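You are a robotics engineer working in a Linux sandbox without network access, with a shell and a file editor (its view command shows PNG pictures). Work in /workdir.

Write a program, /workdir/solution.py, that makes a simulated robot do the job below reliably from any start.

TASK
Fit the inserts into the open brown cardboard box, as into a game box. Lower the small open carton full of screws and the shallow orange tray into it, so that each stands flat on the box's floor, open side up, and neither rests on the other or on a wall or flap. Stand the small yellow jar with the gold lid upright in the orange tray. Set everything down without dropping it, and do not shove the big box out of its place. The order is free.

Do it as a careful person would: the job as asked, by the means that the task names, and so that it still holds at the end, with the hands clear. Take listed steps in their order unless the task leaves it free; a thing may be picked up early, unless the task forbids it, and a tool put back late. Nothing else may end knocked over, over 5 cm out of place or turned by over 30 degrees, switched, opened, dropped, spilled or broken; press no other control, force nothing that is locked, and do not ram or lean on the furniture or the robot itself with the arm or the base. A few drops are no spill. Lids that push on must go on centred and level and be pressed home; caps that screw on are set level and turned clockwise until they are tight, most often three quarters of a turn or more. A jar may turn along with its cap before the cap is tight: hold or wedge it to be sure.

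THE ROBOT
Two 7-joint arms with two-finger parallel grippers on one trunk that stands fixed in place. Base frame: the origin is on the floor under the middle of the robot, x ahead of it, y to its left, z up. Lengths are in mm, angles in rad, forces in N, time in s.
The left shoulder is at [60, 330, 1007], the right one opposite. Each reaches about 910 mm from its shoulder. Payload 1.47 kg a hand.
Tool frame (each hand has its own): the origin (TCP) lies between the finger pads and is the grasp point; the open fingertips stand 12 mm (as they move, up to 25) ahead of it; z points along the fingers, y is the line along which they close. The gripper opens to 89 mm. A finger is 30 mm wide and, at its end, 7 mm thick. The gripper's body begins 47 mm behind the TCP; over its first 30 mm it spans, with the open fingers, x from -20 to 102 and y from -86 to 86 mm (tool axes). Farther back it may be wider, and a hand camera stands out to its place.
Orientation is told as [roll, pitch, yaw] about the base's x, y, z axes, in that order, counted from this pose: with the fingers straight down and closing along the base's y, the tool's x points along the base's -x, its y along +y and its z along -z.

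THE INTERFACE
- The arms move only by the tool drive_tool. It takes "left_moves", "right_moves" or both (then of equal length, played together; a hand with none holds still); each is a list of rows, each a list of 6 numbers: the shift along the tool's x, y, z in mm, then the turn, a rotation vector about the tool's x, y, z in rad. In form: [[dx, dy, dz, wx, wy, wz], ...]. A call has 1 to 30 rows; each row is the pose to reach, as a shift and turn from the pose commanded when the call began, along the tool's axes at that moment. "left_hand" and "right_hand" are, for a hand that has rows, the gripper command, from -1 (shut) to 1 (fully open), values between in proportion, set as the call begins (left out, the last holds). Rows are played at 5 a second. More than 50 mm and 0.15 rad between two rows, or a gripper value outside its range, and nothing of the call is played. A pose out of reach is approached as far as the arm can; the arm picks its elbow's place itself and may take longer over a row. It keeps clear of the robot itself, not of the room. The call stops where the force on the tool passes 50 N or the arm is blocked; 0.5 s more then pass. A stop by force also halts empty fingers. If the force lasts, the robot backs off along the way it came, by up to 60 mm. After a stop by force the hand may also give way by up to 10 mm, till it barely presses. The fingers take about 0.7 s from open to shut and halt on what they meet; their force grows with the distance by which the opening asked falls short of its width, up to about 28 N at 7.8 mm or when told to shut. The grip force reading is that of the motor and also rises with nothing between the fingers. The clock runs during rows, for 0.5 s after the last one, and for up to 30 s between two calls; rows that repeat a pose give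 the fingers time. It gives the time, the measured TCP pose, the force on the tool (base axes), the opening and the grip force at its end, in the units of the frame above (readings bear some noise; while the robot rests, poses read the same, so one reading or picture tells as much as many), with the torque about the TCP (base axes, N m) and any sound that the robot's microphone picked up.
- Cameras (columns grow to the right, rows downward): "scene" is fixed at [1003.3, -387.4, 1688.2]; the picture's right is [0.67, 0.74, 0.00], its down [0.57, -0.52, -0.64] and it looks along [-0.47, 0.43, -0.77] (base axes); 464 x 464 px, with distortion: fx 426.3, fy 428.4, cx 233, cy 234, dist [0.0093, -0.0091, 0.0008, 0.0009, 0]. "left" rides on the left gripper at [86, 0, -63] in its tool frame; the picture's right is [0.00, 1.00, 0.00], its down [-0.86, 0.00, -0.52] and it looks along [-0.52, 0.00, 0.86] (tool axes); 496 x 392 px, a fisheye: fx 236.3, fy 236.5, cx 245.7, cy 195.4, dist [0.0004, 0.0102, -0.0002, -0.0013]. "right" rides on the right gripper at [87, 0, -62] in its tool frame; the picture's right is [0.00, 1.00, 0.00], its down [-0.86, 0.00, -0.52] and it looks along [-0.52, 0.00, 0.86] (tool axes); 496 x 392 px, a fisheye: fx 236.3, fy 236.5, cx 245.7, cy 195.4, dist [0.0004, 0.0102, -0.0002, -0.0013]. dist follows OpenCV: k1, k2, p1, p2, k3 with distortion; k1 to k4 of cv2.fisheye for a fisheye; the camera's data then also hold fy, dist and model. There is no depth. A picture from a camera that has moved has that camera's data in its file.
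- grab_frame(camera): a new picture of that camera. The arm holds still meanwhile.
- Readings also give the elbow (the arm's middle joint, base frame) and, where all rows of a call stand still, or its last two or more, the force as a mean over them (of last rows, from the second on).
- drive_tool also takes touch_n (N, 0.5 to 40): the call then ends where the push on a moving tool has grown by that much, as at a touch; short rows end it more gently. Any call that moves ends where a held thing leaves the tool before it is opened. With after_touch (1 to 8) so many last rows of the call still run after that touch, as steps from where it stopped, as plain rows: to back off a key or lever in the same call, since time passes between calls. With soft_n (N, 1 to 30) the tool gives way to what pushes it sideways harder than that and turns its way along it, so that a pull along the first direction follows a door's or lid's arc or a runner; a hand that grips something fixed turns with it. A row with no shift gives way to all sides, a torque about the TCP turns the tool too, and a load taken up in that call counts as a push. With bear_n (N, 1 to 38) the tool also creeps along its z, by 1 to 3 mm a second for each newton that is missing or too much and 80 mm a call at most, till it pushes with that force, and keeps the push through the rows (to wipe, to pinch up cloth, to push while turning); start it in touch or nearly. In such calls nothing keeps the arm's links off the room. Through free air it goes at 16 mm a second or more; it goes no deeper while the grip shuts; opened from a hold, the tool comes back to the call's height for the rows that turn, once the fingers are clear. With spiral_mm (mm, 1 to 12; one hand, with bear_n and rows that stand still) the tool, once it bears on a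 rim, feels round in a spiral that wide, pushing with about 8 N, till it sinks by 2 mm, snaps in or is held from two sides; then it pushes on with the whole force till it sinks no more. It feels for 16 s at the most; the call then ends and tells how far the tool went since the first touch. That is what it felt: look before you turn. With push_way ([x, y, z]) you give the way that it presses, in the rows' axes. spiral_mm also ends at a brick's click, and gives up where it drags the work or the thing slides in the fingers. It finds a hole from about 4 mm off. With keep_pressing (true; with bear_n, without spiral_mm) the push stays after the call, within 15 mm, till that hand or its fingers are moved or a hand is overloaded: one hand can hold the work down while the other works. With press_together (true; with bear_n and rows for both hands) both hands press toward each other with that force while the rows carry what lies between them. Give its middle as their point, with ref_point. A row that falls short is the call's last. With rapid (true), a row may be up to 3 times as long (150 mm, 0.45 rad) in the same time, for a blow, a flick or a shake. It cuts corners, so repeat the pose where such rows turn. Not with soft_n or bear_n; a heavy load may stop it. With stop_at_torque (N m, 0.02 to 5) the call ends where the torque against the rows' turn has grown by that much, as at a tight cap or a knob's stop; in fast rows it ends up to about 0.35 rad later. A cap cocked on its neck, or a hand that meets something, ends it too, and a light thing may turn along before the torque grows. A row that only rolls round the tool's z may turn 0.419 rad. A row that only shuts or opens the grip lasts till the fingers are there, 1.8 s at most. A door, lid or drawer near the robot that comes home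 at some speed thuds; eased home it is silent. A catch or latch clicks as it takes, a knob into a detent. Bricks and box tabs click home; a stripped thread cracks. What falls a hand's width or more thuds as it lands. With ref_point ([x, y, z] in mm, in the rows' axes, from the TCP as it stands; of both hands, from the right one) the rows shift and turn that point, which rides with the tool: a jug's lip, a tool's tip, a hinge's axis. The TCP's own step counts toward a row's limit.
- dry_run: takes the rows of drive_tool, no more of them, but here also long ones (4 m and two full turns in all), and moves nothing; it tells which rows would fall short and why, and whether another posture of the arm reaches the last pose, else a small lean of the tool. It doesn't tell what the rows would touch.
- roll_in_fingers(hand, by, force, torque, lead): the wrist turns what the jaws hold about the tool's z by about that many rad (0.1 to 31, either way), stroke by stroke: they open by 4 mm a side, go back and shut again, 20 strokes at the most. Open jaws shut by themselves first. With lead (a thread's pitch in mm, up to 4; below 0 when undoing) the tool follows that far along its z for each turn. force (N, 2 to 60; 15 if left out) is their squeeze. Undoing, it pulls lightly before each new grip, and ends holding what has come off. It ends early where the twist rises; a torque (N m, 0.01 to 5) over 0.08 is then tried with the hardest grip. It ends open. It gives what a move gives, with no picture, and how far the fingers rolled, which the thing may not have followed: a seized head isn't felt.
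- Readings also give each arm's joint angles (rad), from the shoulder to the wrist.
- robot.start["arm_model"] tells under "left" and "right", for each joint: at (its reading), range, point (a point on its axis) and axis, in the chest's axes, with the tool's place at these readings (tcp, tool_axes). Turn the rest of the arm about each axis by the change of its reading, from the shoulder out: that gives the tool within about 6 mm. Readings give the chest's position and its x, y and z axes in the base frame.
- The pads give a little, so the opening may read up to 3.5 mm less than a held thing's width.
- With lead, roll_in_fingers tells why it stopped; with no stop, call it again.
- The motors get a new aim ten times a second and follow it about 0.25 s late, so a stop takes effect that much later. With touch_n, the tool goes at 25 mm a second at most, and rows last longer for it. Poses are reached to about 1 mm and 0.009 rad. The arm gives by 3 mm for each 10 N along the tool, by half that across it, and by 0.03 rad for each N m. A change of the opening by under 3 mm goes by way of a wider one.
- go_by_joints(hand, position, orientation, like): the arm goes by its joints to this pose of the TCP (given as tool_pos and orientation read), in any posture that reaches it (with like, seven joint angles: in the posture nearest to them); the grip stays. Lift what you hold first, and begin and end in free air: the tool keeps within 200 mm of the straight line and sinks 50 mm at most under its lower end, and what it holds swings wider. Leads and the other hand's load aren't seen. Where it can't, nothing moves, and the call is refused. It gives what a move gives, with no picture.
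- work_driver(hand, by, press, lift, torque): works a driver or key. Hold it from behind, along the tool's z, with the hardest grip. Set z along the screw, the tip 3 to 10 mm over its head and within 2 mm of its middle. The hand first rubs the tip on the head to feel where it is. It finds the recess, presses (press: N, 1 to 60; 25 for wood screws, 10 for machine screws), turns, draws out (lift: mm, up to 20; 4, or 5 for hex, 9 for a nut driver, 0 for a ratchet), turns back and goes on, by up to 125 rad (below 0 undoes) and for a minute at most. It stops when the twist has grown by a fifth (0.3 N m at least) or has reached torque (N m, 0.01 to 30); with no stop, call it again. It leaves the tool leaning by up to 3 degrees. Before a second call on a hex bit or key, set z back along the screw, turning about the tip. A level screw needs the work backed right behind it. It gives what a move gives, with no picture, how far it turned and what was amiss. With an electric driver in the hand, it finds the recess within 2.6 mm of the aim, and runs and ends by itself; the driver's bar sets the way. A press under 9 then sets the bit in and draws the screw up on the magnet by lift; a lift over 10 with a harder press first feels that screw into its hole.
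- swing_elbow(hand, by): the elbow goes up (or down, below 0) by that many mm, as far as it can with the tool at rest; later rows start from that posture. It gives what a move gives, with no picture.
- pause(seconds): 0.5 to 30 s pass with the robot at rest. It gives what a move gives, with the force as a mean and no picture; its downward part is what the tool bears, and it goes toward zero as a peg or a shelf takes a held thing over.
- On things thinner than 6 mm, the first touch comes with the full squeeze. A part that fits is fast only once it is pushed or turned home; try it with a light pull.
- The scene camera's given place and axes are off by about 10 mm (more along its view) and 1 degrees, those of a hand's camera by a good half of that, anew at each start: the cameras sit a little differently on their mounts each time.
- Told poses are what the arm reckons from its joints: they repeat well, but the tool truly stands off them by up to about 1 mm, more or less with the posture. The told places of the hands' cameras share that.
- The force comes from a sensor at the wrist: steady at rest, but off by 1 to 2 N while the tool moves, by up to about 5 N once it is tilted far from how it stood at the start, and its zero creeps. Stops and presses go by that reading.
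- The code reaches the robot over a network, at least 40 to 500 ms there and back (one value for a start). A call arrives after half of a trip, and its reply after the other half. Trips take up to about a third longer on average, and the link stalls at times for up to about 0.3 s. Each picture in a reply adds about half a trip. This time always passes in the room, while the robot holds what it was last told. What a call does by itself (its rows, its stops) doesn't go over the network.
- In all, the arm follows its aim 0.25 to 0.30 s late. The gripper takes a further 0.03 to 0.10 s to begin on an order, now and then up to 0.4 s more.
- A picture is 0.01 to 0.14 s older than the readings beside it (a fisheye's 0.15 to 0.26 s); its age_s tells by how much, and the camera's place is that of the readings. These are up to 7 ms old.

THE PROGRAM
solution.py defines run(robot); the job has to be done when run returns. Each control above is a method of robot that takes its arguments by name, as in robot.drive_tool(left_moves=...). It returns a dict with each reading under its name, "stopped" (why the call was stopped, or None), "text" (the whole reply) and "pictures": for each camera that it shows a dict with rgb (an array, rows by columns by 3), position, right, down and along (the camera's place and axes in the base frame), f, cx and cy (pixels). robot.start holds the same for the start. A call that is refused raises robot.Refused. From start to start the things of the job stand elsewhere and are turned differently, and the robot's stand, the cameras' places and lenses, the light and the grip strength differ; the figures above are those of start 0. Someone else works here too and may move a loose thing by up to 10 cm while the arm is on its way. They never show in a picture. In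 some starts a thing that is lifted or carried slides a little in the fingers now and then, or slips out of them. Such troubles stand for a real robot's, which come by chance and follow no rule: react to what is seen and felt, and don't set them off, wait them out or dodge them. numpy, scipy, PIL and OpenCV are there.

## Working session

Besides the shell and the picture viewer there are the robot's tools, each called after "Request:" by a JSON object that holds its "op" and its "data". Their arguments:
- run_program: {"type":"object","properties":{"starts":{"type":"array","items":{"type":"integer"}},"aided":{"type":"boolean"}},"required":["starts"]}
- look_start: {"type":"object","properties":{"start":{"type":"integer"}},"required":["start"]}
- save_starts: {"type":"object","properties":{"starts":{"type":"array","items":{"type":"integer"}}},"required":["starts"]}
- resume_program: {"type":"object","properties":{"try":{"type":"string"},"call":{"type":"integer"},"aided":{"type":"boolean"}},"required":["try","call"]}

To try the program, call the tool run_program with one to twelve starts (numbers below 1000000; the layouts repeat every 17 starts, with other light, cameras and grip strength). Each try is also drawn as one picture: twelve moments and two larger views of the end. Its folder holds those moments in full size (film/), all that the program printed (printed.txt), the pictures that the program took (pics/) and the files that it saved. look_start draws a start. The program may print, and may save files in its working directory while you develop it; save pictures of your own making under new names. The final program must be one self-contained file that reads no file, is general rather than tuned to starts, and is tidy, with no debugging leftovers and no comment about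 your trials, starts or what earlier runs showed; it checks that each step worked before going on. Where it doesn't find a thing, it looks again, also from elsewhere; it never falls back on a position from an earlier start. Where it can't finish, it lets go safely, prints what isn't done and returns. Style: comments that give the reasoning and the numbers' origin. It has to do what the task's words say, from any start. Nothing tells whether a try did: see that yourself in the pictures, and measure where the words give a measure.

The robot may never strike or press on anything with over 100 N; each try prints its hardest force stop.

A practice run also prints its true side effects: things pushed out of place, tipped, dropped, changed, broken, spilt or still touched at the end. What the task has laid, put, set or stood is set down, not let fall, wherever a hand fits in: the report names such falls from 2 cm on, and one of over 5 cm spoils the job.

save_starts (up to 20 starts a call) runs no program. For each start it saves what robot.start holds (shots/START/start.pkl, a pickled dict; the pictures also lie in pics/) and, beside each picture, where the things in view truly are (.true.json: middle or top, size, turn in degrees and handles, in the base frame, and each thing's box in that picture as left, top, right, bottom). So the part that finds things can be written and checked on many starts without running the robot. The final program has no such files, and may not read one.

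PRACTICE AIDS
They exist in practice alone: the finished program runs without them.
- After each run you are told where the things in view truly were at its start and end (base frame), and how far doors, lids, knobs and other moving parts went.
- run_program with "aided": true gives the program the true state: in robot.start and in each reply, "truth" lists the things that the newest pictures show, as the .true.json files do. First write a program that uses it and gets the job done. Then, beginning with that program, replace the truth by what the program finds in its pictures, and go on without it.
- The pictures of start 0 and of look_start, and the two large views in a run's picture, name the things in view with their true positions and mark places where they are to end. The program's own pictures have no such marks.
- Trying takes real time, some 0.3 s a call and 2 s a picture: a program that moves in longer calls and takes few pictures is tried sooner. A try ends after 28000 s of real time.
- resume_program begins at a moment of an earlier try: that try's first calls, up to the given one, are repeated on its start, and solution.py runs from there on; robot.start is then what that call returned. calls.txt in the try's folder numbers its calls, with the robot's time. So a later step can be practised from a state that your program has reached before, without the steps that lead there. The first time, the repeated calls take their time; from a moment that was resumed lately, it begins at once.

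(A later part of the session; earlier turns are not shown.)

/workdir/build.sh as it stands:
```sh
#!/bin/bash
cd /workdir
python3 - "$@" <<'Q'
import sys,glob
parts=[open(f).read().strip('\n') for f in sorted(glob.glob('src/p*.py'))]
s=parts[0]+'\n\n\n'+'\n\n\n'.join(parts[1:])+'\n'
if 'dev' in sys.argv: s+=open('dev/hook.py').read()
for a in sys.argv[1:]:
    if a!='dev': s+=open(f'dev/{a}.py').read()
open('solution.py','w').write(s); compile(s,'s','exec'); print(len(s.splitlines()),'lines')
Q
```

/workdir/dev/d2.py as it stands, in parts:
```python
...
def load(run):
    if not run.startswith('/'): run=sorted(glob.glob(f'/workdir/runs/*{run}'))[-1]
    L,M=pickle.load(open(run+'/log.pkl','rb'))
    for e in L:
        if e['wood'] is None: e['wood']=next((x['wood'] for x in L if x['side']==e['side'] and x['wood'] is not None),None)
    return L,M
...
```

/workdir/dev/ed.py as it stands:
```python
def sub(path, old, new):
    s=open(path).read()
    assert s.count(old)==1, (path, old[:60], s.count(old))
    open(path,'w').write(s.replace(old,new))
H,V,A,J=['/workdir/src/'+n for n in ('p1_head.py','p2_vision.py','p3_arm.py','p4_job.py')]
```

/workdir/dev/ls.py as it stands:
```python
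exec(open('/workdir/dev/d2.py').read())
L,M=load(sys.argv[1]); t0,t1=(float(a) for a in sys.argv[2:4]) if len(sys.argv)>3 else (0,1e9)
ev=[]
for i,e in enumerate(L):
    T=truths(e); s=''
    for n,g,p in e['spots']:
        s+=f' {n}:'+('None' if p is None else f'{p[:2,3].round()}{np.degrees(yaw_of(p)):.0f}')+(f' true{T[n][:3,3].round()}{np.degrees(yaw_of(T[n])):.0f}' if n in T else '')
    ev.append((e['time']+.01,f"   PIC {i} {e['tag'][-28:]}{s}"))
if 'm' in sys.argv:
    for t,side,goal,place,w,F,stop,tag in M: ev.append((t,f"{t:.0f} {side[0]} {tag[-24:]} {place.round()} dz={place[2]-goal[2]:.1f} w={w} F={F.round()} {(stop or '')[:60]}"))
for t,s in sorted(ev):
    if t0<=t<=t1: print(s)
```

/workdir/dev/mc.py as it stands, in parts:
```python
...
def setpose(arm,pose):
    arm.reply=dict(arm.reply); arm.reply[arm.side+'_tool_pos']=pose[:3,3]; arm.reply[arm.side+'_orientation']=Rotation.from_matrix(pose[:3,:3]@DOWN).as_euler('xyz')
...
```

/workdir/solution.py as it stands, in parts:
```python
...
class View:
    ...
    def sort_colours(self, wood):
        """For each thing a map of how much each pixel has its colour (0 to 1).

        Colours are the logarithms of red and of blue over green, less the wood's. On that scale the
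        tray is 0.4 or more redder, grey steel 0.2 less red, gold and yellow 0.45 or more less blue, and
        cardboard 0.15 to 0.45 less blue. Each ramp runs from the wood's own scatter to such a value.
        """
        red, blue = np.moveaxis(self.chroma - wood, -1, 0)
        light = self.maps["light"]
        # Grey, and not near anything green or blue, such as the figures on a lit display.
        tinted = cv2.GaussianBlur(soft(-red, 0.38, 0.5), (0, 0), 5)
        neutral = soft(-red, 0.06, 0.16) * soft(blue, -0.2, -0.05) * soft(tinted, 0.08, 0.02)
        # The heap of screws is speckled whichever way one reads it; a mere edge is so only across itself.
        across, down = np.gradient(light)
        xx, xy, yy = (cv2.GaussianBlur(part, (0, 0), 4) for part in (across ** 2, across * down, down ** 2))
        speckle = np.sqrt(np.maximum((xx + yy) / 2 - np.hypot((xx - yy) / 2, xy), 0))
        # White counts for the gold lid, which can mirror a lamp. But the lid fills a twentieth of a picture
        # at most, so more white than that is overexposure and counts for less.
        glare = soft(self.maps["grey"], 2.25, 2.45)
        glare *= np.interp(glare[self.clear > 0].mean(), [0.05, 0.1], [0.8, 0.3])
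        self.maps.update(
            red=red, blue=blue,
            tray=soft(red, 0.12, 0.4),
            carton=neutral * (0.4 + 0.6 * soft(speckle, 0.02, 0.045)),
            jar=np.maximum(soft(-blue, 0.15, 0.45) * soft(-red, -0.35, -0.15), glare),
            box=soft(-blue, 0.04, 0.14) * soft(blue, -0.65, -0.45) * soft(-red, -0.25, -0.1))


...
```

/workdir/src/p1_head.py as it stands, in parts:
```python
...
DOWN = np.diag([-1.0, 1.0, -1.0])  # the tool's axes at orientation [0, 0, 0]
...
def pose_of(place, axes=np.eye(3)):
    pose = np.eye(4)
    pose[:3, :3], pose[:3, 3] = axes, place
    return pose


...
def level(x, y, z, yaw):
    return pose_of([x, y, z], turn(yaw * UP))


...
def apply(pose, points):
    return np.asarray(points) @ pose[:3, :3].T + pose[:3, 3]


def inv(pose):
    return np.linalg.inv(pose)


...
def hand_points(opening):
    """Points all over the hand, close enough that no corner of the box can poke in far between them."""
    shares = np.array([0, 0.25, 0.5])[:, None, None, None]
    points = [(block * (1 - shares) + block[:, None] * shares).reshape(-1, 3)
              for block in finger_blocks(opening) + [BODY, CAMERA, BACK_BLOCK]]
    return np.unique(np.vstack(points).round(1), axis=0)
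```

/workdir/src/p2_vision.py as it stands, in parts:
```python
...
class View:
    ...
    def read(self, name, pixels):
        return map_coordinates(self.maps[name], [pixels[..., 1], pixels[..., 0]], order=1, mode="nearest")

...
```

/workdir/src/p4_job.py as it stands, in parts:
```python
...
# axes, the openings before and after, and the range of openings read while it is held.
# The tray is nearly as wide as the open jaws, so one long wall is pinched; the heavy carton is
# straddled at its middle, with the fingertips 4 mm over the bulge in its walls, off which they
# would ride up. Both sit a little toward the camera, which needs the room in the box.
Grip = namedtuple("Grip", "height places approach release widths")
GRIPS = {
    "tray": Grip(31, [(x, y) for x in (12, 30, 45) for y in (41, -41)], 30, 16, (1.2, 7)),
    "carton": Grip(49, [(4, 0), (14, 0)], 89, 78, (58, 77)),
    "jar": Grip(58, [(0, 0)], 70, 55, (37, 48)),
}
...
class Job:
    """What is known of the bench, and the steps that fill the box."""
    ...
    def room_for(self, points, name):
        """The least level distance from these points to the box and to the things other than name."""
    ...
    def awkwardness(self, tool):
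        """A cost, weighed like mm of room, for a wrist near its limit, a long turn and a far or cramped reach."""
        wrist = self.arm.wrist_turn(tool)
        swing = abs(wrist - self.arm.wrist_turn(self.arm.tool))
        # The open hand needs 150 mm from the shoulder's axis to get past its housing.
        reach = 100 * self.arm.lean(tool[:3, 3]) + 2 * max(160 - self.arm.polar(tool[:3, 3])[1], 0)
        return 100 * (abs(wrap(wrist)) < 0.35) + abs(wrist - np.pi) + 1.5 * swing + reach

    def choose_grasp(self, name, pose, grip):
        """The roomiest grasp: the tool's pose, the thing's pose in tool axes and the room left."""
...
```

Request:
{"op": "run_program", "data": {"starts": [174,178,123,201,202,203,204,205,206,207,208,209], "aided": true}}

```text
start 174: the program ran to its end; ended at 233 s after 89 calls; force stops 0; side effects: none; picture: runs/022_start174/film.png
truly, at the start (base frame, mm): box of wood screws middle [683.0, 556.0, 876.0], turned -171.0 degrees; carton top [600.0, 100.0, 856.0], turned -90.0 degrees; orange sponge dish middle [592.0, -235.0, 861.0], turned 153.0 degrees; small wax jar middle [550.0, -360.0, 885.0], turned -90.0 degrees; orange sponge dish top [592.0, -235.0, 853.0], turned 153.0 degrees; open cardboard box middle [597.0, 98.0, 930.0], turned -90.0 degrees; wax jar lid middle [550.0, -360.0, 918.0], turned -90.0 degrees; brass hub cover middle [755.0, 40.0, 877.0], turned -89.0 degrees
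truly, at the end (base frame, mm): box of wood screws middle [580.0, 128.0, 882.0], turned 180.0 degrees; carton top [600.0, 100.0, 856.0], turned -90.0 degrees; orange sponge dish middle [585.0, 36.0, 867.0], turned 180.0 degrees; small wax jar middle [602.0, 42.0, 895.0], turned -22.0 degrees; orange sponge dish top [585.0, 36.0, 859.0], turned 180.0 degrees
truly, parts that move: nail slides from 0 (shut) to 26 (open) mm: 0 at the start, 0 to 0 on the way, 0 at the end; red wire's sleeve slides from -45 (shut) to 45 (open) mm: 0 at the start, 0 to 0 on the way, 0 at the end; blue wire's sleeve slides from -45 (shut) to 45 (open) mm: 0 at the start, 0 to 0 on the way, 0 at the end
Done: carton and tray are in the box, the jar in the tray.

start 178: the program ran to its end; ended at 280 s after 107 calls; force stops 0; side effects: none; picture: runs/022_start178/film.png
truly, at the start (base frame, mm): box of wood screws middle [759.0, 401.0, 876.0], turned 126.0 degrees; orange sponge dish middle [518.0, -195.0, 861.0], turned 85.0 degrees; small wax jar middle [550.0, -460.0, 885.0], turned -90.0 degrees; orange sponge dish top [518.0, -195.0, 853.0], turned 85.0 degrees; open cardboard box middle [561.0, 34.0, 930.0], turned 88.0 degrees; wax jar lid middle [550.0, -460.0, 918.0], turned -90.0 degrees
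truly, at the end (base frame, mm): box of wood screws middle [535.0, 58.0, 882.0], turned 177.0 degrees; carton top [558.0, 32.0, 856.0], turned 88.0 degrees; orange sponge dish middle [545.0, -32.0, 867.0], turned 178.0 degrees; small wax jar middle [554.0, -27.0, 895.0], turned -2.0 degrees; orange sponge dish top [545.0, -32.0, 859.0], turned 178.0 degrees
truly, parts that move: nail slides from 0 (shut) to 26 (open) mm: 0 at the start, 0 to 0 on the way, 0 at the end; red wire's sleeve slides from -45 (shut) to 45 (open) mm: 0 at the start, 0 to 0 on the way, 0 at the end; blue wire's sleeve slides from -45 (shut) to 45 (open) mm: 0 at the start, 0 to 0 on the way, 0 at the end
Done: carton and tray are in the box, the jar in the tray.

start 123: the program ran to its end; ended at 226 s after 89 calls; force stops 0; side effects: none; picture: runs/022_start123/film.png
truly, at the start (base frame, mm): box of wood screws middle [683.0, 556.0, 876.0], turned -171.0 degrees; carton top [600.0, 100.0, 856.0], turned -90.0 degrees; orange sponge dish middle [592.0, -235.0, 861.0], turned 153.0 degrees; small wax jar middle [550.0, -360.0, 885.0], turned -90.0 degrees; orange sponge dish top [592.0, -235.0, 853.0], turned 153.0 degrees; open cardboard box middle [597.0, 98.0, 930.0], turned -90.0 degrees; wax jar lid middle [550.0, -360.0, 918.0], turned -90.0 degrees
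truly, at the end (base frame, mm): box of wood screws middle [578.0, 127.0, 882.0], turned -180.0 degrees; carton top [600.0, 100.0, 856.0], turned -90.0 degrees; orange sponge dish middle [585.0, 36.0, 867.0], turned 180.0 degrees; small wax jar middle [601.0, 44.0, 895.0], turned -22.0 degrees; orange sponge dish top [585.0, 36.0, 859.0], turned 180.0 degrees
truly, parts that move: nail slides from 0 (shut) to 26 (open) mm: 0 at the start, 0 to 0 on the way, 0 at the end; red wire's sleeve slides from -45 (shut) to 45 (open) mm: 0 at the start, 0 to 0 on the way, 0 at the end; blue wire's sleeve slides from -45 (shut) to 45 (open) mm: 0 at the start, 0 to 0 on the way, 0 at the end
Done: carton and tray are in the box, the jar in the tray.

start 201: the program ran to its end; ended at 216 s after 90 calls; force stops 0; side effects: none; picture: runs/022_start201/film.png
truly, at the start (base frame, mm): box of wood screws middle [663.0, 433.0, 876.0], turned 87.0 degrees; carton top [562.0, 112.0, 856.0], turned -93.0 degrees; orange sponge dish middle [556.0, -293.0, 861.0], turned 138.0 degrees; small wax jar middle [550.0, -410.0, 885.0], turned -90.0 degrees; orange sponge dish top [556.0, -293.0, 853.0], turned 138.0 degrees; open cardboard box middle [559.0, 110.0, 930.0], turned -93.0 degrees; wax jar lid middle [550.0, -410.0, 918.0], turned -90.0 degrees
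truly, at the end (base frame, mm): box of wood screws middle [540.0, 139.0, 882.0], turned 177.0 degrees; carton top [562.0, 112.0, 856.0], turned -93.0 degrees; orange sponge dish middle [546.0, 47.0, 867.0], turned 177.0 degrees; small wax jar middle [560.0, 52.0, 895.0], turned -4.0 degrees; orange sponge dish top [546.0, 47.0, 859.0], turned 177.0 degrees
truly, parts that move: nail slides from 0 (shut) to 26 (open) mm: 0 at the start, 0 to 0 on the way, 0 at the end; red wire's sleeve slides from -45 (shut) to 45 (open) mm: 0 at the start, 0 to 0 on the way, 0 at the end; blue wire's sleeve slides from -45 (shut) to 45 (open) mm: 0 at the start, 0 to 0 on the way, 0 at the end
Done: carton and tray are in the box, the jar in the tray.

start 202: the program ran to its end; ended at 238 s after 102 calls; force stops 0; side effects: none; picture: runs/022_start202/film.png
truly, at the start (base frame, mm): box of wood screws middle [646.0, 285.0, 876.0], turned 110.0 degrees; carton top [580.0, 23.0, 856.0], turned -92.0 degrees; orange sponge dish middle [653.0, -293.0, 861.0], turned 95.0 degrees; small wax jar middle [550.0, -410.0, 885.0], turned -90.0 degrees; orange sponge dish top [653.0, -293.0, 853.0], turned 95.0 degrees; wax jar lid middle [550.0, -410.0, 918.0], turned -90.0 degrees; open cardboard box middle [577.0, 21.0, 930.0], turned -92.0 degrees
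truly, at the end (base frame, mm): box of wood screws middle [559.0, 53.0, 882.0], turned 178.0 degrees; carton top [580.0, 23.0, 856.0], turned -92.0 degrees; orange sponge dish middle [560.0, -39.0, 867.0], turned 178.0 degrees; small wax jar middle [578.0, -31.0, 895.0], turned -3.0 degrees; orange sponge dish top [560.0, -39.0, 859.0], turned 178.0 degrees
truly, parts that move: nail slides from 0 (shut) to 26 (open) mm: 0 at the start, 0 to 0 on the way, 0 at the end; red wire's sleeve slides from -45 (shut) to 45 (open) mm: 0 at the start, 0 to 0 on the way, 0 at the end; blue wire's sleeve slides from -45 (shut) to 45 (open) mm: 0 at the start, 0 to 0 on the way, 0 at the end
Trouble with the tray: it has been moved
Done: carton and tray are in the box, the jar in the tray.

start 203: the program ran to its end; ended at 235 s after 107 calls; force stops 0; side effects: none; picture: runs/022_start203/film.png
truly, at the start (base frame, mm): box of wood screws middle [753.0, 380.0, 876.0], turned -142.0 degrees; carton top [600.0, 0.0, 856.0], turned -90.0 degrees; orange sponge dish middle [550.0, -227.0, 861.0], turned -153.0 degrees; small wax jar middle [550.0, -460.0, 885.0], turned -90.0 degrees; orange sponge dish top [550.0, -227.0, 853.0], turned -153.0 degrees; open cardboard box middle [597.0, -2.0, 930.0], turned -90.0 degrees; wax jar lid middle [550.0, -460.0, 918.0], turned -90.0 degrees
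truly, at the end (base frame, mm): box of wood screws middle [579.0, 25.0, 882.0], turned -180.0 degrees; carton top [600.0, 0.0, 856.0], turned -90.0 degrees; orange sponge dish middle [585.0, -65.0, 867.0], turned -180.0 degrees; small wax jar middle [601.0, -58.0, 895.0], turned 0.0 degrees; orange sponge dish top [585.0, -65.0, 859.0], turned -180.0 degrees
truly, parts that move: nail slides from 0 (shut) to 26 (open) mm: 0 at the start, 0 to 0 on the way, 0 at the end; red wire's sleeve slides from -45 (shut) to 45 (open) mm: 0 at the start, 0 to 0 on the way, 0 at the end; blue wire's sleeve slides from -45 (shut) to 45 (open) mm: 0 at the start, 0 to 0 on the way, 0 at the end
Trouble with the tray: it isn't seen where it was
Done: carton and tray are in the box, the jar in the tray.

start 204: the program ran to its end; ended at 212 s after 92 calls; force stops 0; side effects: none; picture: runs/022_start204/film.png
truly, at the start (base frame, mm): box of wood screws middle [675.0, 423.0, 876.0], turned -135.0 degrees; orange sponge dish middle [605.0, -302.0, 861.0], turned 170.0 degrees; small wax jar middle [550.0, -410.0, 885.0], turned -90.0 degrees; orange sponge dish top [605.0, -302.0, 853.0], turned 170.0 degrees; open cardboard box middle [549.0, 73.0, 930.0], turned 85.0 degrees; wax jar lid middle [550.0, -410.0, 918.0], turned -90.0 degrees
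truly, at the end (base frame, mm): box of wood screws middle [527.0, 99.0, 882.0], turned 175.0 degrees; carton top [546.0, 71.0, 856.0], turned 85.0 degrees; orange sponge dish middle [527.0, 7.0, 867.0], turned 175.0 degrees; small wax jar middle [541.0, 14.0, 895.0], turned -5.0 degrees; orange sponge dish top [527.0, 7.0, 859.0], turned 175.0 degrees
truly, parts that move: nail slides from 0 (shut) to 26 (open) mm: 0 at the start, 0 to 0 on the way, 0 at the end; red wire's sleeve slides from -45 (shut) to 45 (open) mm: 0 at the start, 0 to 0 on the way, 0 at the end; blue wire's sleeve slides from -45 (shut) to 45 (open) mm: 0 at the start, 0 to 0 on the way, 0 at the end
Done: carton and tray are in the box, the jar in the tray.

start 205: the program ran to its end; ended at 224 s after 90 calls; force stops 0; side effects: none; picture: runs/022_start205/film.png
truly, at the start (base frame, mm): box of wood screws middle [707.0, 536.0, 876.0], turned -23.0 degrees; orange sponge dish middle [521.0, -222.0, 861.0], turned 35.0 degrees; small wax jar middle [550.0, -360.0, 885.0], turned -90.0 degrees; orange sponge dish top [521.0, -222.0, 853.0], turned 35.0 degrees; open cardboard box middle [553.0, 111.0, 930.0], turned 99.0 degrees; wax jar lid middle [550.0, -360.0, 918.0], turned -90.0 degrees
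truly, at the end (base frame, mm): box of wood screws middle [523.0, 129.0, 882.0], turned 9.0 degrees; carton top [551.0, 109.0, 856.0], turned 99.0 degrees; orange sponge dish middle [546.0, 43.0, 867.0], turned 8.0 degrees; small wax jar middle [562.0, 52.0, 895.0], turned -14.0 degrees; orange sponge dish top [546.0, 43.0, 859.0], turned 8.0 degrees
truly, parts that move: red wire's sleeve slides from -45 (shut) to 45 (open) mm: 0 at the start, 0 to 0 on the way, 0 at the end; blue wire's sleeve slides from -45 (shut) to 45 (open) mm: 0 at the start, 0 to 0 on the way, 0 at the end; nail slides from 0 (shut) to 26 (open) mm: 0 at the start, 0 to 0 on the way, 0 at the end
Done: carton and tray are in the box, the jar in the tray.

start 206: the program ran to its end; ended at 256 s after 101 calls; force stops 0; side effects: none; picture: runs/022_start206/film.png
truly, at the start (base frame, mm): box of wood screws middle [465.0, 442.0, 876.0], turned -89.0 degrees; carton top [300.0, 50.0, 856.0], turned -90.0 degrees; orange sponge dish middle [254.0, -216.0, 861.0], turned 150.0 degrees; small wax jar middle [250.0, -410.0, 885.0], turned -90.0 degrees; orange sponge dish top [254.0, -216.0, 853.0], turned 150.0 degrees; open cardboard box middle [297.0, 48.0, 930.0], turned -90.0 degrees; pine block middle [520.0, 160.0, 885.0], turned -94.0 degrees; brass hub cover middle [455.0, -10.0, 877.0], turned -89.0 degrees; lamp arm middle [458.0, -183.0, 862.0], turned -89.0 degrees; wax jar lid middle [250.0, -410.0, 918.0], turned -90.0 degrees; cross screwdriver middle [640.0, 110.0, 865.0], turned -78.0 degrees; knurled brass nut middle [440.0, -420.0, 859.0], turned -90.0 degrees; solid wire splice middle [566.0, -290.0, 854.0], turned -82.0 degrees;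 red wire's sleeve middle [566.0, -290.0, 854.0], slid to 0.0 (shut -45.0, open 45.0); patched board middle [620.0, -100.0, 859.0], turned -84.0 degrees; solid wire splice middle [611.0, -300.0, 854.0], turned -95.0 degrees
truly, at the end (base frame, mm): box of wood screws middle [278.0, 75.0, 882.0], turned -180.0 degrees; carton top [300.0, 50.0, 856.0], turned -90.0 degrees; orange sponge dish middle [284.0, -14.0, 867.0], turned 0.0 degrees; small wax jar middle [299.0, -7.0, 895.0], turned 0.0 degrees; orange sponge dish top [284.0, -14.0, 859.0], turned 0.0 degrees; knurled brass nut middle [440.0, -420.0, 859.0], turned -90.0 degrees; brass hub cover middle [450.0, -505.0, 856.0], turned -90.0 degrees; phone middle [510.0, -628.0, 854.0], turned -115.0 degrees; red wire's sleeve middle [566.0, -290.0, 854.0], slid to 0.0 (shut -45.0, open 45.0); solid wire splice middle [566.0, -290.0, 854.0], turned -82.0 degrees; washer middle [640.0, -410.0, 851.0], turned -90.0 degrees; nail middle [520.0, 160.0, 932.0], slid to 0.0 (shut 0.0, open 26.0); blue wire's sleeve middle [611.0, -300.0, 854.0], slid to 0.0 (shut -45.0, open 45.0); solid wire splice middle [611.0, -300.0, 854.0], turned -95.0 degrees; charging plug middle [591.0, -666.0, 855.0], turned -115.0 degrees; lamp arm middle [458.0, -183.0, 862.0], turned -89.0 degrees
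truly, parts that move: red wire's sleeve slides from -45 (shut) to 45 (open) mm: 0 at the start, 0 to 0 on the way, 0 at the end; blue wire's sleeve slides from -45 (shut) to 45 (open) mm: 0 at the start, 0 to 0 on the way, 0 at the end; nail slides from 0 (shut) to 26 (open) mm: 0 at the start, 0 to 0 on the way, 0 at the end
Done: carton and tray are in the box, the jar in the tray.

start 207: the program ran to its end; ended at 232 s after 99 calls; force stops 0; side effects: none; picture: runs/022_start207/film.png
truly, at the start (base frame, mm): box of wood screws middle [241.0, 460.0, 876.0], turned 9.0 degrees; carton top [263.0, 43.0, 856.0], turned -97.0 degrees; orange sponge dish middle [298.0, -298.0, 861.0], turned -136.0 degrees; small wax jar middle [250.0, -410.0, 885.0], turned -90.0 degrees; orange sponge dish top [298.0, -298.0, 853.0], turned -136.0 degrees; open cardboard box middle [260.0, 41.0, 930.0], turned -97.0 degrees; nail middle [520.0, 160.0, 932.0], slid to 0.0 (shut 0.0, open 26.0); brass hub cover middle [455.0, -10.0, 877.0], turned -89.0 degrees; pine block middle [520.0, 160.0, 885.0], turned -94.0 degrees; wax jar lid middle [250.0, -410.0, 918.0], turned -90.0 degrees; lamp arm middle [458.0, -183.0, 862.0], turned -89.0 degrees; cross screwdriver middle [640.0, 110.0, 865.0], turned -78.0 degrees; patched board middle [620.0, -100.0, 859.0], turned -84.0 degrees; knurled brass nut middle [440.0, -420.0, 859.0], turned -90.0 degrees; solid wire splice middle [566.0, -290.0, 854.0], turned -82.0 degrees; red wire's sleeve middle [566.0, -290.0, 854.0], slid to 0.0 (shut -45.0, open 45.0)
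truly, at the end (base frame, mm): box of wood screws middle [243.0, 72.0, 882.0], turned -7.0 degrees; carton top [263.0, 43.0, 856.0], turned -97.0 degrees; orange sponge dish middle [240.0, -19.0, 867.0], turned 173.0 degrees; small wax jar middle [257.0, -14.0, 895.0], turned -7.0 degrees; orange sponge dish top [240.0, -19.0, 859.0], turned 173.0 degrees; knurled brass nut middle [440.0, -420.0, 859.0], turned -90.0 degrees; brass hub cover middle [450.0, -505.0, 856.0], turned -90.0 degrees; phone middle [510.0, -628.0, 854.0], turned -115.0 degrees; red wire's sleeve middle [566.0, -290.0, 854.0], slid to 0.0 (shut -45.0, open 45.0); solid wire splice middle [566.0, -290.0, 854.0], turned -82.0 degrees; washer middle [640.0, -410.0, 851.0], turned -90.0 degrees; nail middle [520.0, 160.0, 932.0], slid to 0.0 (shut 0.0, open 26.0); blue wire's sleeve middle [611.0, -300.0, 854.0], slid to 0.0 (shut -45.0, open 45.0); solid wire splice middle [611.0, -300.0, 854.0], turned -95.0 degrees; charging plug middle [591.0, -666.0, 855.0], turned -115.0 degrees; lamp arm middle [458.0, -183.0, 862.0], turned -89.0 degrees
truly, parts that move: nail slides from 0 (shut) to 26 (open) mm: 0 at the start, 0 to 0 on the way, 0 at the end; red wire's sleeve slides from -45 (shut) to 45 (open) mm: 0 at the start, 0 to 0 on the way, 0 at the end; blue wire's sleeve slides from -45 (shut) to 45 (open) mm: 0 at the start, 0 to 0 on the way, 0 at the end
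Done: carton and tray are in the box, the jar in the tray.

start 208: the program ran to its end; ended at 241 s after 90 calls; force stops 0; side effects: none; picture: runs/022_start208/film.png
truly, at the start (base frame, mm): box of wood screws middle [683.0, 556.0, 876.0], turned -171.0 degrees; carton top [600.0, 100.0, 856.0], turned -90.0 degrees; orange sponge dish middle [592.0, -235.0, 861.0], turned 153.0 degrees; small wax jar middle [550.0, -360.0, 885.0], turned -90.0 degrees; orange sponge dish top [592.0, -235.0, 853.0], turned 153.0 degrees; open cardboard box middle [597.0, 98.0, 930.0], turned -90.0 degrees; wax jar lid middle [550.0, -360.0, 918.0], turned -90.0 degrees
truly, at the end (base frame, mm): box of wood screws middle [577.0, 126.0, 882.0], turned 180.0 degrees; carton top [600.0, 100.0, 856.0], turned -90.0 degrees; orange sponge dish middle [586.0, 36.0, 867.0], turned -180.0 degrees; small wax jar middle [602.0, 43.0, 895.0], turned -22.0 degrees; orange sponge dish top [586.0, 36.0, 859.0], turned -180.0 degrees
truly, parts that move: nail slides from 0 (shut) to 26 (open) mm: 0 at the start, 0 to 0 on the way, 0 at the end; red wire's sleeve slides from -45 (shut) to 45 (open) mm: 0 at the start, 0 to 0 on the way, 0 at the end; blue wire's sleeve slides from -45 (shut) to 45 (open) mm: 0 at the start, 0 to 0 on the way, 0 at the end
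Done: carton and tray are in the box, the jar in the tray.

start 209: the program ran to its end; ended at 259 s after 116 calls; force stops 0; side effects: none; picture: runs/022_start209/film.png
truly, at the start (base frame, mm): box of wood screws middle [589.0, 298.0, 876.0], turned -132.0 degrees; orange sponge dish middle [642.0, -257.0, 861.0], turned -81.0 degrees; small wax jar middle [550.0, -410.0, 885.0], turned -90.0 degrees; orange sponge dish top [642.0, -257.0, 853.0], turned -81.0 degrees; open cardboard box middle [597.0, 48.0, 930.0], turned -90.0 degrees; wax jar lid middle [550.0, -410.0, 918.0], turned -90.0 degrees
truly, at the end (base frame, mm): box of wood screws middle [577.0, 24.0, 882.0], turned -180.0 degrees; carton top [600.0, 51.0, 856.0], turned -90.0 degrees; orange sponge dish middle [586.0, 117.0, 867.0], turned 0.0 degrees; small wax jar middle [601.0, 111.0, 895.0], turned 179.0 degrees; orange sponge dish top [586.0, 117.0, 859.0], turned 0.0 degrees
truly, parts that move: nail slides from 0 (shut) to 26 (open) mm: 0 at the start, 0 to 0 on the way, 0 at the end; red wire's sleeve slides from -45 (shut) to 45 (open) mm: 0 at the start, 0 to 0 on the way, 0 at the end; blue wire's sleeve slides from -45 (shut) to 45 (open) mm: 0 at the start, 0 to 0 on the way, 0 at the end
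Trouble with the tray: it has been moved
Trouble with the tray: the hand met something on its way down
Done: carton and tray are in the box, the jar in the tray.
```

```bash
cd /workdir && python3 dev/sum.py 022 | cut -c1-260; python3 dev/ls.py 022_start209 55 150 m | cut -c1-150; python3 dev/ls.py 022_start203 55 110 | cut -c1-150
```

```text
22_start123 tH[11 41 20]t9 cH[ 6 -1 22]t0 None:jar@17 jH[ 1  0 22]t14 err 1.0 2.9 2.1 2.6 touch -0.2/0N 0.1/-5N 1.3/0N
22_start174 tH[10 42 21]t9 cH[ 5  0 23]t0 jH[-1  0 21]t14 err 0.4 4.3 1.7 2.3 touch 0.2/1N 0.7/-5N 1.2/0N
22_start178 tH[15 41 20]t0 cH[ 4  0 22]t1 jH[-1  0 21]t0 err 0.7 4.2 2.1 2.2 touch -0.2/1N 0.9/-4N 0.9/1N
22_start201 tH[14 41 20]t5 cH[ 5  0 23]t1 jH[ 0 -1 22]t10 err 0 2.7 2.3 1.4 touch -0.2/1N 0.5/-5N 1.3/1N
22_start202 MOVED tray pic7 see_again/look z881 [ 653. -293.]->[ 636. -219.] 0 tH[10 41 20]t0 cH[ 4  0 22]t0 jH[ 0  1 22]t3 err 0 4.4 0.9 2.8 touch -0.6/0N 1.0/-5N 1.1/0N
22_start203 MOVED tray pic7 see_again/look z880 [ 550. -227.]->[ 526. -294.] 1 None:tray@7 tH[11 40 21]t0 cH[ 6  0 22]t3 jH[ 0  0 21]t3 err 0.4 2.3 3.2 1.7 touch 0.4/0N 0.1/-5N 1.0/0N
22_start204 tH[13 41 20]t0 cH[ 4  1 23]t0 jH[ 0  0 22]t2 err 0.6 2.4 2.3 2.1 touch -0.3/0N 0.2/-4N 1.4/0N
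22_start205 tH[11 42 21]t4 cH[ 3  0 23]t0 jH[ 0  0 22]t8 err 0.8 4.7 2.8 1.5 touch 0.1/0N 0.9/-5N 1.3/0N
22_start206 tH[11 42 20]t0 cH[ 5 -1 23]t0 jH[ 0  0 22]t0 err 0.6 2.0 1.0 1.2 touch -0.2/1N 0.0/-6N 1.3/0N
22_start207 tH[11 41 20]t0 cH[ 3  0 22]t1 jH[-1  0 21]t1 err 0.9 2.7 2.8 1.5 touch -0.2/1N 0.0/-6N 1.1/0N
22_start208 tH[12 41 21]t9 cH[ 5 -1 24]t0 jH[ 0  0 22]t14 err 1.4 4.6 2.3 2.1 touch 0.2/1N 0.9/-5N 1.8/0N
22_start209 MOVED tray pic7 see_again/look z881 [ 642. -257.]->[ 638. -163.] 0 tH[ 10 -41  20]t12 cH[ 5  0 23]t1 jH[-1  0 21]t8 err 1.2 6.1 2.4 2.4 touch 5.8/0N -0.7/1N 0.4/-5N 1.4/0N
56 r insert/find/travel/go [ 607. -277. 1150.] dz=0.3 w=88.8 F=[-0.  0. -0.] 
   PIC 5 insert/find/look tray:[ 643. -255.]99 true[ 642. -257.  850.]-81
58 r sert/take_hold/travel/go [ 604. -273. 1090.] dz=0.3 w=29.5 F=[-0.  0. -0.] 
64 r insert/take_hold/go [ 605. -273.  950.] dz=-0.6 w=29.5 F=[0. 0. 0.] 
   PIC 6 ert/take_hold/see_again/look tray:[ 645. -256.]99 true[ 642. -257.  850.]-81
66 r insert/take_hold/go [ 606. -274.  946.] dz=0.3 w=29.5 F=[ 0.  0. -0.] 
69 r insert/take_hold/go [ 606. -274.  881.] dz=0.4 w=29.5 F=[0. 0. 0.] 
   PIC 7 ert/take_hold/see_again/look tray:[ 641. -167.]99 true[ 638. -163.  850.]-81
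73 r rise/go [ 606. -275. 1090.] dz=-0.5 w=29.5 F=[-0.  0.  0.] 
75 r insert/find/travel/go [ 606. -217. 1150.] dz=-0.1 w=88.3 F=[-0. -0. -0.] 
   PIC 8 insert/find/look tray:[ 640. -162.]98 true[ 638. -163.  850.]-81
76 r sert/take_hold/travel/go [ 606. -213. 1090.] dz=0.2 w=30.4 F=[ 0.  0. -0.] 
83 r insert/take_hold/go [ 606. -214.  951.] dz=-0.3 w=30.4 F=[-0.  0.  0.] 
   PIC 9 ert/take_hold/see_again/look tray:[ 641. -164.]99 true[ 638. -163.  850.]-81
84 r insert/take_hold/go [ 607. -215.  946.] dz=0.3 w=30.4 F=[ 0. -0. -0.] 
87 r insert/take_hold/go [ 607. -214.  897.] dz=15.8 w=30.4 F=[ 0. -0.  0.] stopped in row 7 (right hand): the force on the tool changed
   PIC 10 ert/take_hold/see_again/look tray:[ 641. -163.]98 true[ 638. -163.  850.]-81
91 r rise/go [ 608. -214. 1090.] dz=0.4 w=30.4 F=[ 0.  0. -0.] 
97 r insert/find/travel/go [ 599. -157. 1150.] dz=-0.5 w=88.8 F=[0. 0. 0.] 
   PIC 11 insert/find/look tray:[ 641. -163.]99 true[ 638. -163.  850.]-81
100 r sert/take_hold/travel/go [ 599. -157. 1090.] dz=-0.4 w=29.5 F=[ 0.  0. -0.] 
106 r insert/take_hold/go [ 599. -157.  951.] dz=0.1 w=29.5 F=[-0.  0. -0.] 
   PIC 12 ert/take_hold/see_again/look tray:[ 641. -165.]99 true[ 638. -163.  850.]-81
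108 r insert/take_hold/go [ 599. -160.  947.] dz=0.9 w=29.5 F=[ 0. -0.  0.] 
111 r insert/take_hold/go [ 598. -159.  880.] dz=-0.8 w=29.5 F=[ 0.  0. -0.] 
   PIC 13 ert/take_hold/see_again/look tray:[ 640. -164.]99 true[ 638. -163.  850.]-81
113 r insert/take_hold/grip [ 598. -159.  880.] dz=0.2 w=2.9 F=[0. 0. 0.] 
115 r insert/go [ 599. -160.  901.] dz=0.0 w=2.9 F=[ 0.  0. -1.] 
117 r _into_box/travel/rise/go [ 598. -159. 1090.] dz=0.4 w=2.9 F=[ 0.  0. -0.] 
122 r views_into_box/travel/go [ 600.   90. 1094.] dz=-0.9 w=2.9 F=[ 0. -0. -0.] 
   PIC 14 t/put_in/views_into_box/look
123 r put_in/lower/travel/go [ 574.   75. 1090.] dz=0.4 w=2.9 F=[ 0.  0. -1.] 
132 r insert/put_in/lower/go [575.  75. 902.] dz=-0.1 w=2.9 F=[ 0.  0. -0.] 
135 r insert/put_in/lower/go [575.  76. 886.] dz=9.3 w=2.9 F=[0. 0. 1.] stopped in row 11 (right hand): the force on the tool change
   PIC 15 insert/put_in/release2
136 r in/release2/release/grip [575.  76. 886.] dz=0.0 w=16.1 F=[0. 0. 0.] 
140 r release2/release/rise/go [ 574.   77. 1090.] dz=0.4 w=16.1 F=[-0.  0.  0.] 
141 r views_into_box/travel/go [ 602.   51. 1119.] dz=-0.6 w=88.8 F=[ 1.  0. -1.] 
   PIC 16 inspect/views_into_box/look tray:[592. 116.]179 true[586. 117. 856.]-0
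143 r use/park/rise/go [ 602.   51. 1150.] dz=0.2 w=88.8 F=[0. 0. 0.] 
147 r use/park/travel/go [ 381. -471. 1149.] dz=-1.0 w=88.8 F=[-0.  0.  0.] 
150 l insert/find/travel/go [ 587.  295. 1150.] dz=-0.2 w=88.8 F=[-0. -0.  0.] 
   PIC 6 ert/take_hold/see_again/look tray:[ 550. -226.]27 true[ 550. -227.  850.]-153
   PIC 7 ert/take_hold/see_again/look tray:None true[ 526. -294.  850.]-152
   PIC 8 insert/find/look tray:[ 526. -293.]28 true[ 526. -294.  850.]-152
   PIC 9 insert/find/look tray:[ 526. -292.]28 true[ 526. -294.  850.]-152
   PIC 10 ert/take_hold/see_again/look tray:[ 526. -293.]28 true[ 526. -294.  850.]-152
   PIC 11 ert/take_hold/see_again/look tray:[ 526. -295.]28 true[ 526. -294.  850.]-152
   PIC 12 t/put_in/views_into_box/look
```

```bash
cd /workdir && cat dev/mc.py | head -50; export OMP_NUM_THREADS=1 OPENBLAS_NUM_THREADS=1; python3 dev/mc.py 150; sed -i 's/for x in (12, 30, 45)/for x in (12, 25, 37)/' src/p4_job.py; python3 dev/mc.py 150
```

```text
exec(open('/workdir/dev/d2.py').read())
from multiprocessing import Pool
class R: start=pickle.load(open('/workdir/shots/0/start.pkl','rb'))
def setpose(arm,pose):
    arm.reply=dict(arm.reply); arm.reply[arm.side+'_tool_pos']=pose[:3,3]; arm.reply[arm.side+'_orientation']=Rotation.from_matrix(pose[:3,:3]@DOWN).as_euler('xyz')
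def one(seed):
    r=np.random.default_rng(seed)
    off=np.array([r.choice([0,0,0,0,-250,-300,-150]),r.choice([-50,0,50])]); J=np.array([550,-410])+off
    job=Job(R)
    jit=r.random()<0.5
    job.box=level(*(J+[50,460]+jit*np.array([r.uniform(-60,0),r.uniform(-70,70)])),850,-np.pi/2+jit*r.uniform(-.2,.2))
    jar=level(*J,850,0)
    def gap(n,p): return beyond(job.box,(0,143,113,30),apply(p,foot_points(n))).min()
    while True:
        tray=level(*(J+[r.uniform(-60,150),r.uniform(20,300)]),850,r.uniform(-np.pi,np.pi))
        if gap('tray',tray)>MING and beyond(jar,widest('jar'),apply(tray,foot_points('tray'))).min()>MING and apart(jar,tray)>50: break
    while True:
        carton=level(*(J+[r.uniform(-65,220),r.uniform(660,930)]),850,r.uniform(-np.pi,np.pi))
        if gap('carton',carton)>19: break
    job.outside=dict(tray=tray,carton=carton,jar=jar); out={}
    for n in ORDER:
        job.arm=min(job.arms,key=lambda a:a.polar(job.outside[n][:3,3])[1]); setpose(job.arm,job.arm.lookout(*PARK))
        tool,hold,room=job.choose_grasp(n,job.outside[n],GRIPS[n])
        setpose(job.arm,job.viewpoint('box',job.box))
        slot,room2=job.choose_slot(n,hold)
        out[n]=(room,room2,job.arm.lean(tool[:3,3]),job.arm.lean(slot[:3,3]),job.arm.polar(tool[:3,3])[1],hold[0,3],hold[1,3],gap(n,job.outside[n]))
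        job.outside.pop(n); job.inside[n]=slot@hold
    return out
MING=5
if __name__=='__main__':
    with Pool(2) as P: Rr=P.map(one,range(int(sys.argv[1])))
    for n in ORDER:
        a=np.array([x[n] for x in Rr])
        print(n,'room<0',(a[:,0]<0).mean(),'<4',(a[:,0]<4).mean(),'slot<5',(a[:,1]<5).mean(),'min',a[:,1].min().round(1),'lean max',a[:,2].max(),a[:,3].max(),'near',(a[:,4]<150).mean(),'x',np.unique(a[:,5],return_counts=True))
        print(a[(a[:,0]<2)|(a[:,1]<5)][:12])
tray room<0 0.0 <4 0.0 slot<5 0.0 min 9.0 lean max 0.025 0.0 near 0.0 x (array([12., 30.]), array([149,   1]))
[]
carton room<0 0.006666666666666667 <4 0.006666666666666667 slot<5 0.0 min 8.5 lean max 0.14 0.0 near 0.0 x (array([ 4., 14.]), array([149,   1]))
[[ -3.21   8.5    0.     0.   430.53   4.     0.    29.88]]
jar room<0 0.0 <4 0.0 slot<5 0.0 min 8.0 lean max 0.0 0.18 near 0.0 x (array([0.]), array([150]))
[]
tray room<0 0.0 <4 0.0 slot<5 0.0 min 8.5 lean max 0.025 0.0 near 0.0 x (array([12., 25.]), array([148,   2]))
[]
carton room<0 0.006666666666666667 <4 0.006666666666666667 slot<5 0.0 min 8.5 lean max 0.14 0.0 near 0.0 x (array([ 4., 14.]), array([149,   1]))
[[ -3.21   8.5    0.     0.   430.53   4.     0.    29.88]]
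jar room<0 0.0 <4 0.0 slot<5 0.0 min 8.0 lean max 0.0 0.18 near 0.0 x (array([0.]), array([150]))
[]
```

```bash
cd /workdir && export OMP_NUM_THREADS=1 OPENBLAS_NUM_THREADS=1; python3 - <<'Q'
import sys; sys.argv=['x']
exec(open('/workdir/dev/mc.py').read().split("if __name__")[0])
job=Job(R); job.box=level(600,50,850,-np.pi/2); tray=level(641,-164,850,np.radians(99)); job.outside=dict(tray=tray,jar=level(550,-410,850,0))
job.arm=job.arms[0]; L,M=load('022_start209'); setpose(job.arm,L[8]['tool'])
g=GRIPS['tray']; hand=hand_points(30)
for spin in (0,np.pi):
    for x,y in g.places:
        tool=tray@level(0,0,0,spin)@inv(pose_of([x,y,31],DOWN)); print(round(spin),x,y,tool[:2,3].round(),'room',round(job.room_for(apply(tool,hand),'tray'),1),'awk',round(job.awkwardness(tool),1))
print(job.choose_grasp('tray',tray,g)[1][:3,3])
Q
python3 dev/mc.py 700
```

```text
0 12 41 [ 680. -146.] room 2.6 awk 6.5
0 12 -41 [ 599. -159.] room 15.4 awk 6.6
0 25 41 [ 678. -133.] room -10.3 awk 6.6
0 25 -41 [ 597. -146.] room 2.5 awk 6.7
0 37 41 [ 676. -121.] room -20.4 awk 6.6
0 37 -41 [ 595. -134.] room -9.3 awk 6.7
3 12 41 [ 602. -182.] room -11.9 awk 1.6
3 12 -41 [ 683. -169.] room -24.7 awk 1.6
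3 25 41 [ 604. -195.] room 1.0 awk 1.5
3 25 -41 [ 685. -182.] room -11.9 awk 1.5
3 37 41 [ 606. -207.] room 12.8 awk 1.5
3 37 -41 [ 687. -194.] room -0.0 awk 1.5
[37. 41. 31.]
tray room<0 0.0 <4 0.0 slot<5 0.0 min 8.5 lean max 0.025 0.0 near 0.0014285714285714286 x (array([12., 25., 37.]), array([695,   4,   1]))
[]
carton room<0 0.008571428571428572 <4 0.014285714285714285 slot<5 0.0 min 8.5 lean max 0.14 0.0 near 0.01 x (array([ 4., 14.]), array([690,  10]))
[[ -3.21   8.5    0.     0.   430.53   4.     0.    29.88]
 [  0.14   8.5    0.     0.   380.89   4.     0.    38.24]
 [ -8.92   8.5    0.     0.   627.78   4.     0.    32.73]
 [ -7.08   8.5    0.     0.   247.61   4.     0.    29.54]
 [  0.6    9.     0.02   0.   703.2   14.     0.    34.37]
 [ -9.18   8.5    0.     0.   604.32   4.     0.    23.76]
 [ -4.22   8.5    0.     0.   364.13   4.     0.    35.75]
 [-11.34   8.5    0.     0.   632.69   4.     0.    31.42]]
jar room<0 0.0 <4 0.0 slot<5 0.0 min 8.0 lean max 0.0 0.18 near 0.0 x (array([0.]), array([700]))
[]
```

```bash
cd /workdir && python3 - <<'Q'
exec(open('dev/ed.py').read())
sub(V,'''        tray is 0.4 or more redder, grey steel 0.2 less red, gold and yellow 0.45 or more less blue, and
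        cardboard 0.15 to 0.45 less blue. Each ramp runs from the wood's own scatter to such a value.
''','''        tray is about 0.4 redder, grey steel 0.2 less red, gold and yellow 0.4 less blue, and cardboard
        0.15 less blue. Each ramp runs from the wood's own scatter to about such a value.
''')
sub(J,'''# The tray is nearly as wide as the open jaws, so one long wall is pinched; the heavy carton is
# straddled at its middle, with the fingertips 4 mm over the bulge in its walls, off which they
# would ride up. Both sit a little toward the camera, which needs the room in the box.
''','''# The tray is nearly as wide as the open jaws, so one long wall is pinched, clear of its corners; the
# heavy carton is straddled at its middle, with the fingertips 4 mm over the bulge in its walls, off
# which they would ride up. Both sit a little toward the camera, which needs the room in the box.
''')
Q
grep -n "12, 25, 37" src/p4_job.py; ./build.sh; awk 'length>120{print FILENAME": "FNR": "length}' solution.py; grep -c "DEV" solution.py; grep -nE "open\(|pickle|truth|environ|__import__" solution.py; sed -n '/^# -* the job/,$p' solution.py | sed -n 1,215p
```

```text
13:    "tray": Grip(31, [(x, y) for x in (12, 25, 37) for y in (41, -41)], 30, 16, (1.2, 7)),
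1175 lines
0
# ---------------------------------------------------------------- the job

# The tray goes in first, since the jar needs it and the carton is then set beside it.
ORDER = ["tray", "carton", "jar"]

# How each thing is taken: the TCP's height over its foot, the places (x, y) of its middle in tool
# axes, the openings before and after, and the range of openings read while it is held.
# The tray is nearly as wide as the open jaws, so one long wall is pinched, clear of its corners; the
# heavy carton is straddled at its middle, with the fingertips 4 mm over the bulge in its walls, off
# which they would ride up. Both sit a little toward the camera, which needs the room in the box.
Grip = namedtuple("Grip", "height places approach release widths")
GRIPS = {
    "tray": Grip(31, [(x, y) for x in (12, 25, 37) for y in (41, -41)], 30, 16, (1.2, 7)),
    "carton": Grip(49, [(4, 0), (14, 0)], 89, 78, (58, 77)),
    "jar": Grip(58, [(0, 0)], 70, 55, (37, 48)),
}
CARTON_WALL = Grip(61, [(0, 33), (0, -33)], 30, 16, (0.5, 9))   # a pinch of the 15 mm that stand over the screws
HOVER = 70    # the fingertips then pass 35 mm over the tallest thing, the jar
TOUCH = 3     # just over the force sensor's error in motion
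TRIES = 6     # for each thing

# The least share of agreeing edges and the least colour score with which a close look is believed:
# about two thirds and a half of what the thing gives in good light. Brass parts have the jar's
# colour but not its outline, so for the jar the edges decide.
CONVINCING = {"tray": (0.6, 0.5), "carton": (0.5, 0.45), "jar": (0.62, 0.15), "box": (0.62, 0.35)}
# The shares of those that are asked from the hover and from the grasp: the nearer the camera,
# the more the fingers hide and the less well the plain forms match.
AT_HOVER, AT_GRASP = (0.85, 0.85), (0.55, 0.25)


def base_in_box(name):
    return FLOOR + (TRAY_FLOOR[0] if name == "jar" else 0)


def apart(first, second):
    return np.linalg.norm((first - second)[:2, 3])


def turned(first, second):
    return abs(wrap(yaw_of(first) - yaw_of(second)))


def spot(view, name, guess, strictness=1.0):
    """The thing's pose in a close look, near a guess of it; None if it isn't there."""
    for pose, *scores in search(view, name, guess):
        if np.all(scores > np.multiply(strictness, CONVINCING[name])):
            # Each form looks the same after half a turn; keep the heading that the guess had.
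            return pose @ level(0, 0, 0, np.pi * (turned(pose, guess) > np.pi / 2))
    return None


class Job:
    """What is known of the bench, and the steps that fill the box."""

    def __init__(self, robot):
        self.robot = robot
        self.arms = [Arm(robot, "right"), Arm(robot, "left")]
        self.arm = self.arms[0]   # the one at work; the other is parked
        self.surveys = []
        self.box = None
        self.outside = {}         # poses of the things on the bench
        self.inside = {}          # poses of the things in the box
        self.taken = set()        # things that have been gripped, and so may be in the box
        self.unsettled = set()    # things to set down anew: they slipped, or they stand in the way
        self.doubted = []         # poses that a closer look didn't bear out
        self.blocked = []         # grasps at which the hand met something

    def use(self, arm):
        if arm is not self.arm:
            self.arm.park()
            self.arm = arm

    def nearer(self, place):
        return min(self.arms, key=lambda arm: arm.polar(place)[1])

    # ------------------------------------------------------------ looking

    def survey(self):
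        """Calibrate both cameras, look over the bench and find the box."""
        for arm in self.arms:   # the hands start close together, and the arms don't avoid each other
            arm.park()
        for arm in self.arms:
            self.use(arm)
            arm.calibrate()
            self.surveys.append(arm.look())
        self.box = self.find("box")
        self.outside = {name: pose for name in ORDER for pose in self.likeliest(self.surveys, name)[:1]}

    def views_of_bench(self):
        """The surveys at hand first; then, as long as more are asked for, new ones from elsewhere."""
        yield self.surveys
        for lookout in LOOKOUTS:
            for arm in sorted(self.arms, key=lambda arm: arm is not self.arm):
                self.use(arm)
                arm.travel(arm.lookout(*lookout), opening=89)
                yield [arm.look()]
        self.arm.park()
        scene = View(self.robot.grab_frame(camera="scene")["pictures"]["scene"])
        scene.sort_colours(scene.wood_colour())
        yield [scene]

    def likeliest(self, views, name):
        """The two best guesses at a thing's pose from these views of the whole bench."""
        def may_stand(place):
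            # Within reach, off the robot's shoulder, and beside the box, not among the tall things at the back.
            arm = self.nearer(place)
            return arm.lean(place + 40 * UP) < 0.55 and arm.polar(place)[1] > 120 and (
                name == "box" or 0 < beyond(self.box, FORMS["box"][0], place) < 560)

        # Far off, a thing is a few pixels wide and much else looks like it.
        found = [(support * colour * min(1, 550 / np.linalg.norm(pose[:3, 3] - view.eye)), pose)
                 for view in views for pose, support, colour in search(view, name)
                 if support * colour > 0.15 and may_stand(pose[:3, 3])]
        return [pose for _, pose in sorted(found, key=lambda item: -item[0])[:2]]

    def guesses(self, name):
        """Poses that are worth a close look, the likeliest first."""
        if name in self.outside:
            yield self.outside.pop(name)
        for views in self.views_of_bench():
            yield from self.likeliest(views, name)

    def find(self, name):
        """The pose of the box, or of a thing on the bench, as seen from right above it."""
        for guess in self.guesses(name):
            for shift in ([0, 0, 0], [40, 0, 0], [0, 60, 0], [0, -60, 0]):   # glare may spoil any one view
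                self.use(self.nearer(guess[:3, 3]))
                try:
                    self.arm.travel(self.viewpoint(name, guess) @ pose_of(shift), opening=89)
                except Trouble:
                    break
                pose = spot(self.arm.look(), name, guess)
                if pose is None or any(apart(pose, old) < 25 for old in self.doubted):
                    continue
                if apart(pose, guess) < 15:   # seen in the same place from two viewpoints
                    return pose
                guess = pose
        self.doubted.clear()
        raise Trouble(f"the {name} is nowhere to be seen")

    def viewpoint(self, name, pose):
        """From where a thing is looked at: over its grasp, or for the box with all its rim in view."""
        if name == "box":
            crosswise = np.pi + wrap(2 * (yaw_of(pose) - np.pi / 2)) / 2
            return pointing_down(*pose[:2, 3], RIM + 110, crosswise)
        tool = self.choose_grasp(name, pose, GRIPS[name])[0]
        return raised(tool, HIGH - tool[2, 3])

    def views_into_box(self, held=None):
        """Views of the box's inside, from one place after another; each measures the box anew.

        held is the name of a thing in the hand and its pose in tool axes.
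        """
        # A thing that hangs to one side of the fingers is held aside of the box's middle, so as to hide less.
        aside = held[1][1, 3] if held else 0
        shifts = [0, aside, 25 if held else 0], [-30, 1.5 * aside, -20], [-10, 60, -10], [-10, -60, -10], [20, 0, -30]
        elsewhere, made_out = None, False
        for shift in shifts:
            self.arm.travel(self.viewpoint("box", self.box) @ pose_of(shift), 25, None if held else 89)
            view = self.arm.look()
            if held:
                view.hide(apply(self.arm.tool @ held[1], form_points(held[0])))
            box, support, _ = settle(view, "box", self.box, 6, 0.02)
            if support < 0.53 or apart(box, self.box) > 6:
                # Barely half of its edges agree, or it is off by more than two cameras can differ. So it has
                # been moved, or too little of it shows: believe only what two views agree on.
                # Part of the rim also fits a box that is turned by a quarter.
                box, before = spot(view, "box", self.box), elsewhere
                elsewhere = box
                if box is None or before is None or apart(box, before) > 5 or turned(box, self.box) > 0.8:
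                    continue
            self.inside = {name: box @ inv(self.box) @ pose for name, pose in self.inside.items()}
            self.box, made_out = box, True
            yield view.only_inside(box)
        if not made_out:
            raise Trouble("the box can't be made out")

    def inspect(self):
        """With an empty hand, see what stands in the box; what should be there gets more looks."""
        seen = set()
        for view in self.views_into_box():
            for name in reversed(ORDER):   # the taller things hide parts of the tray
                if name in self.taken - seen:
                    pose = spot(view, name, self.inside.get(name, raised(self.box, base_in_box(name) - BENCH)))
                    if pose is not None:
                        self.inside[name] = pose
                        seen.add(name)
                if name in seen:
                    view.hide(apply(self.inside[name], form_points(name)))
            if seen == set(self.inside):
                break
        self.inside = {name: self.inside[name] for name in seen}

    def fault(self, name):
        """What is wrong with a thing as last seen; None if it stands as asked. 3 mm are measuring error."""
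        if name not in self.inside:
            return f"the {name} isn't seen standing in the box"
        foot, tray = apply(self.inside[name], foot_points(name)), self.inside.get("tray")
        if name == "jar" and (tray is None or beyond(tray, TRAY_FLOOR, foot).max() > 3):
            return "the jar isn't standing in the tray"
        if beyond(self.box, (0, *INSIDE, 0), foot).max() > 3:
            return f"the {name} leans on a wall"
        if name == "carton" and tray is not None and beyond(tray, widest("tray"), foot).min() < -3:
            return "the carton rests on the tray"
        return None

    # ------------------------------------------------------------ planning

    def room_for(self, points, name):
        """The least level distance from these points to the box and to the things other than name."""
        points = points[points[:, 2] < RIM + 8]
        if name in self.inside:
            gaps = [-beyond(self.box, (0, *INSIDE, 0), points)]
        else:   # the flaps hang outward from the rim down to half its height
            _, waist, top = FORMS["box"]
```

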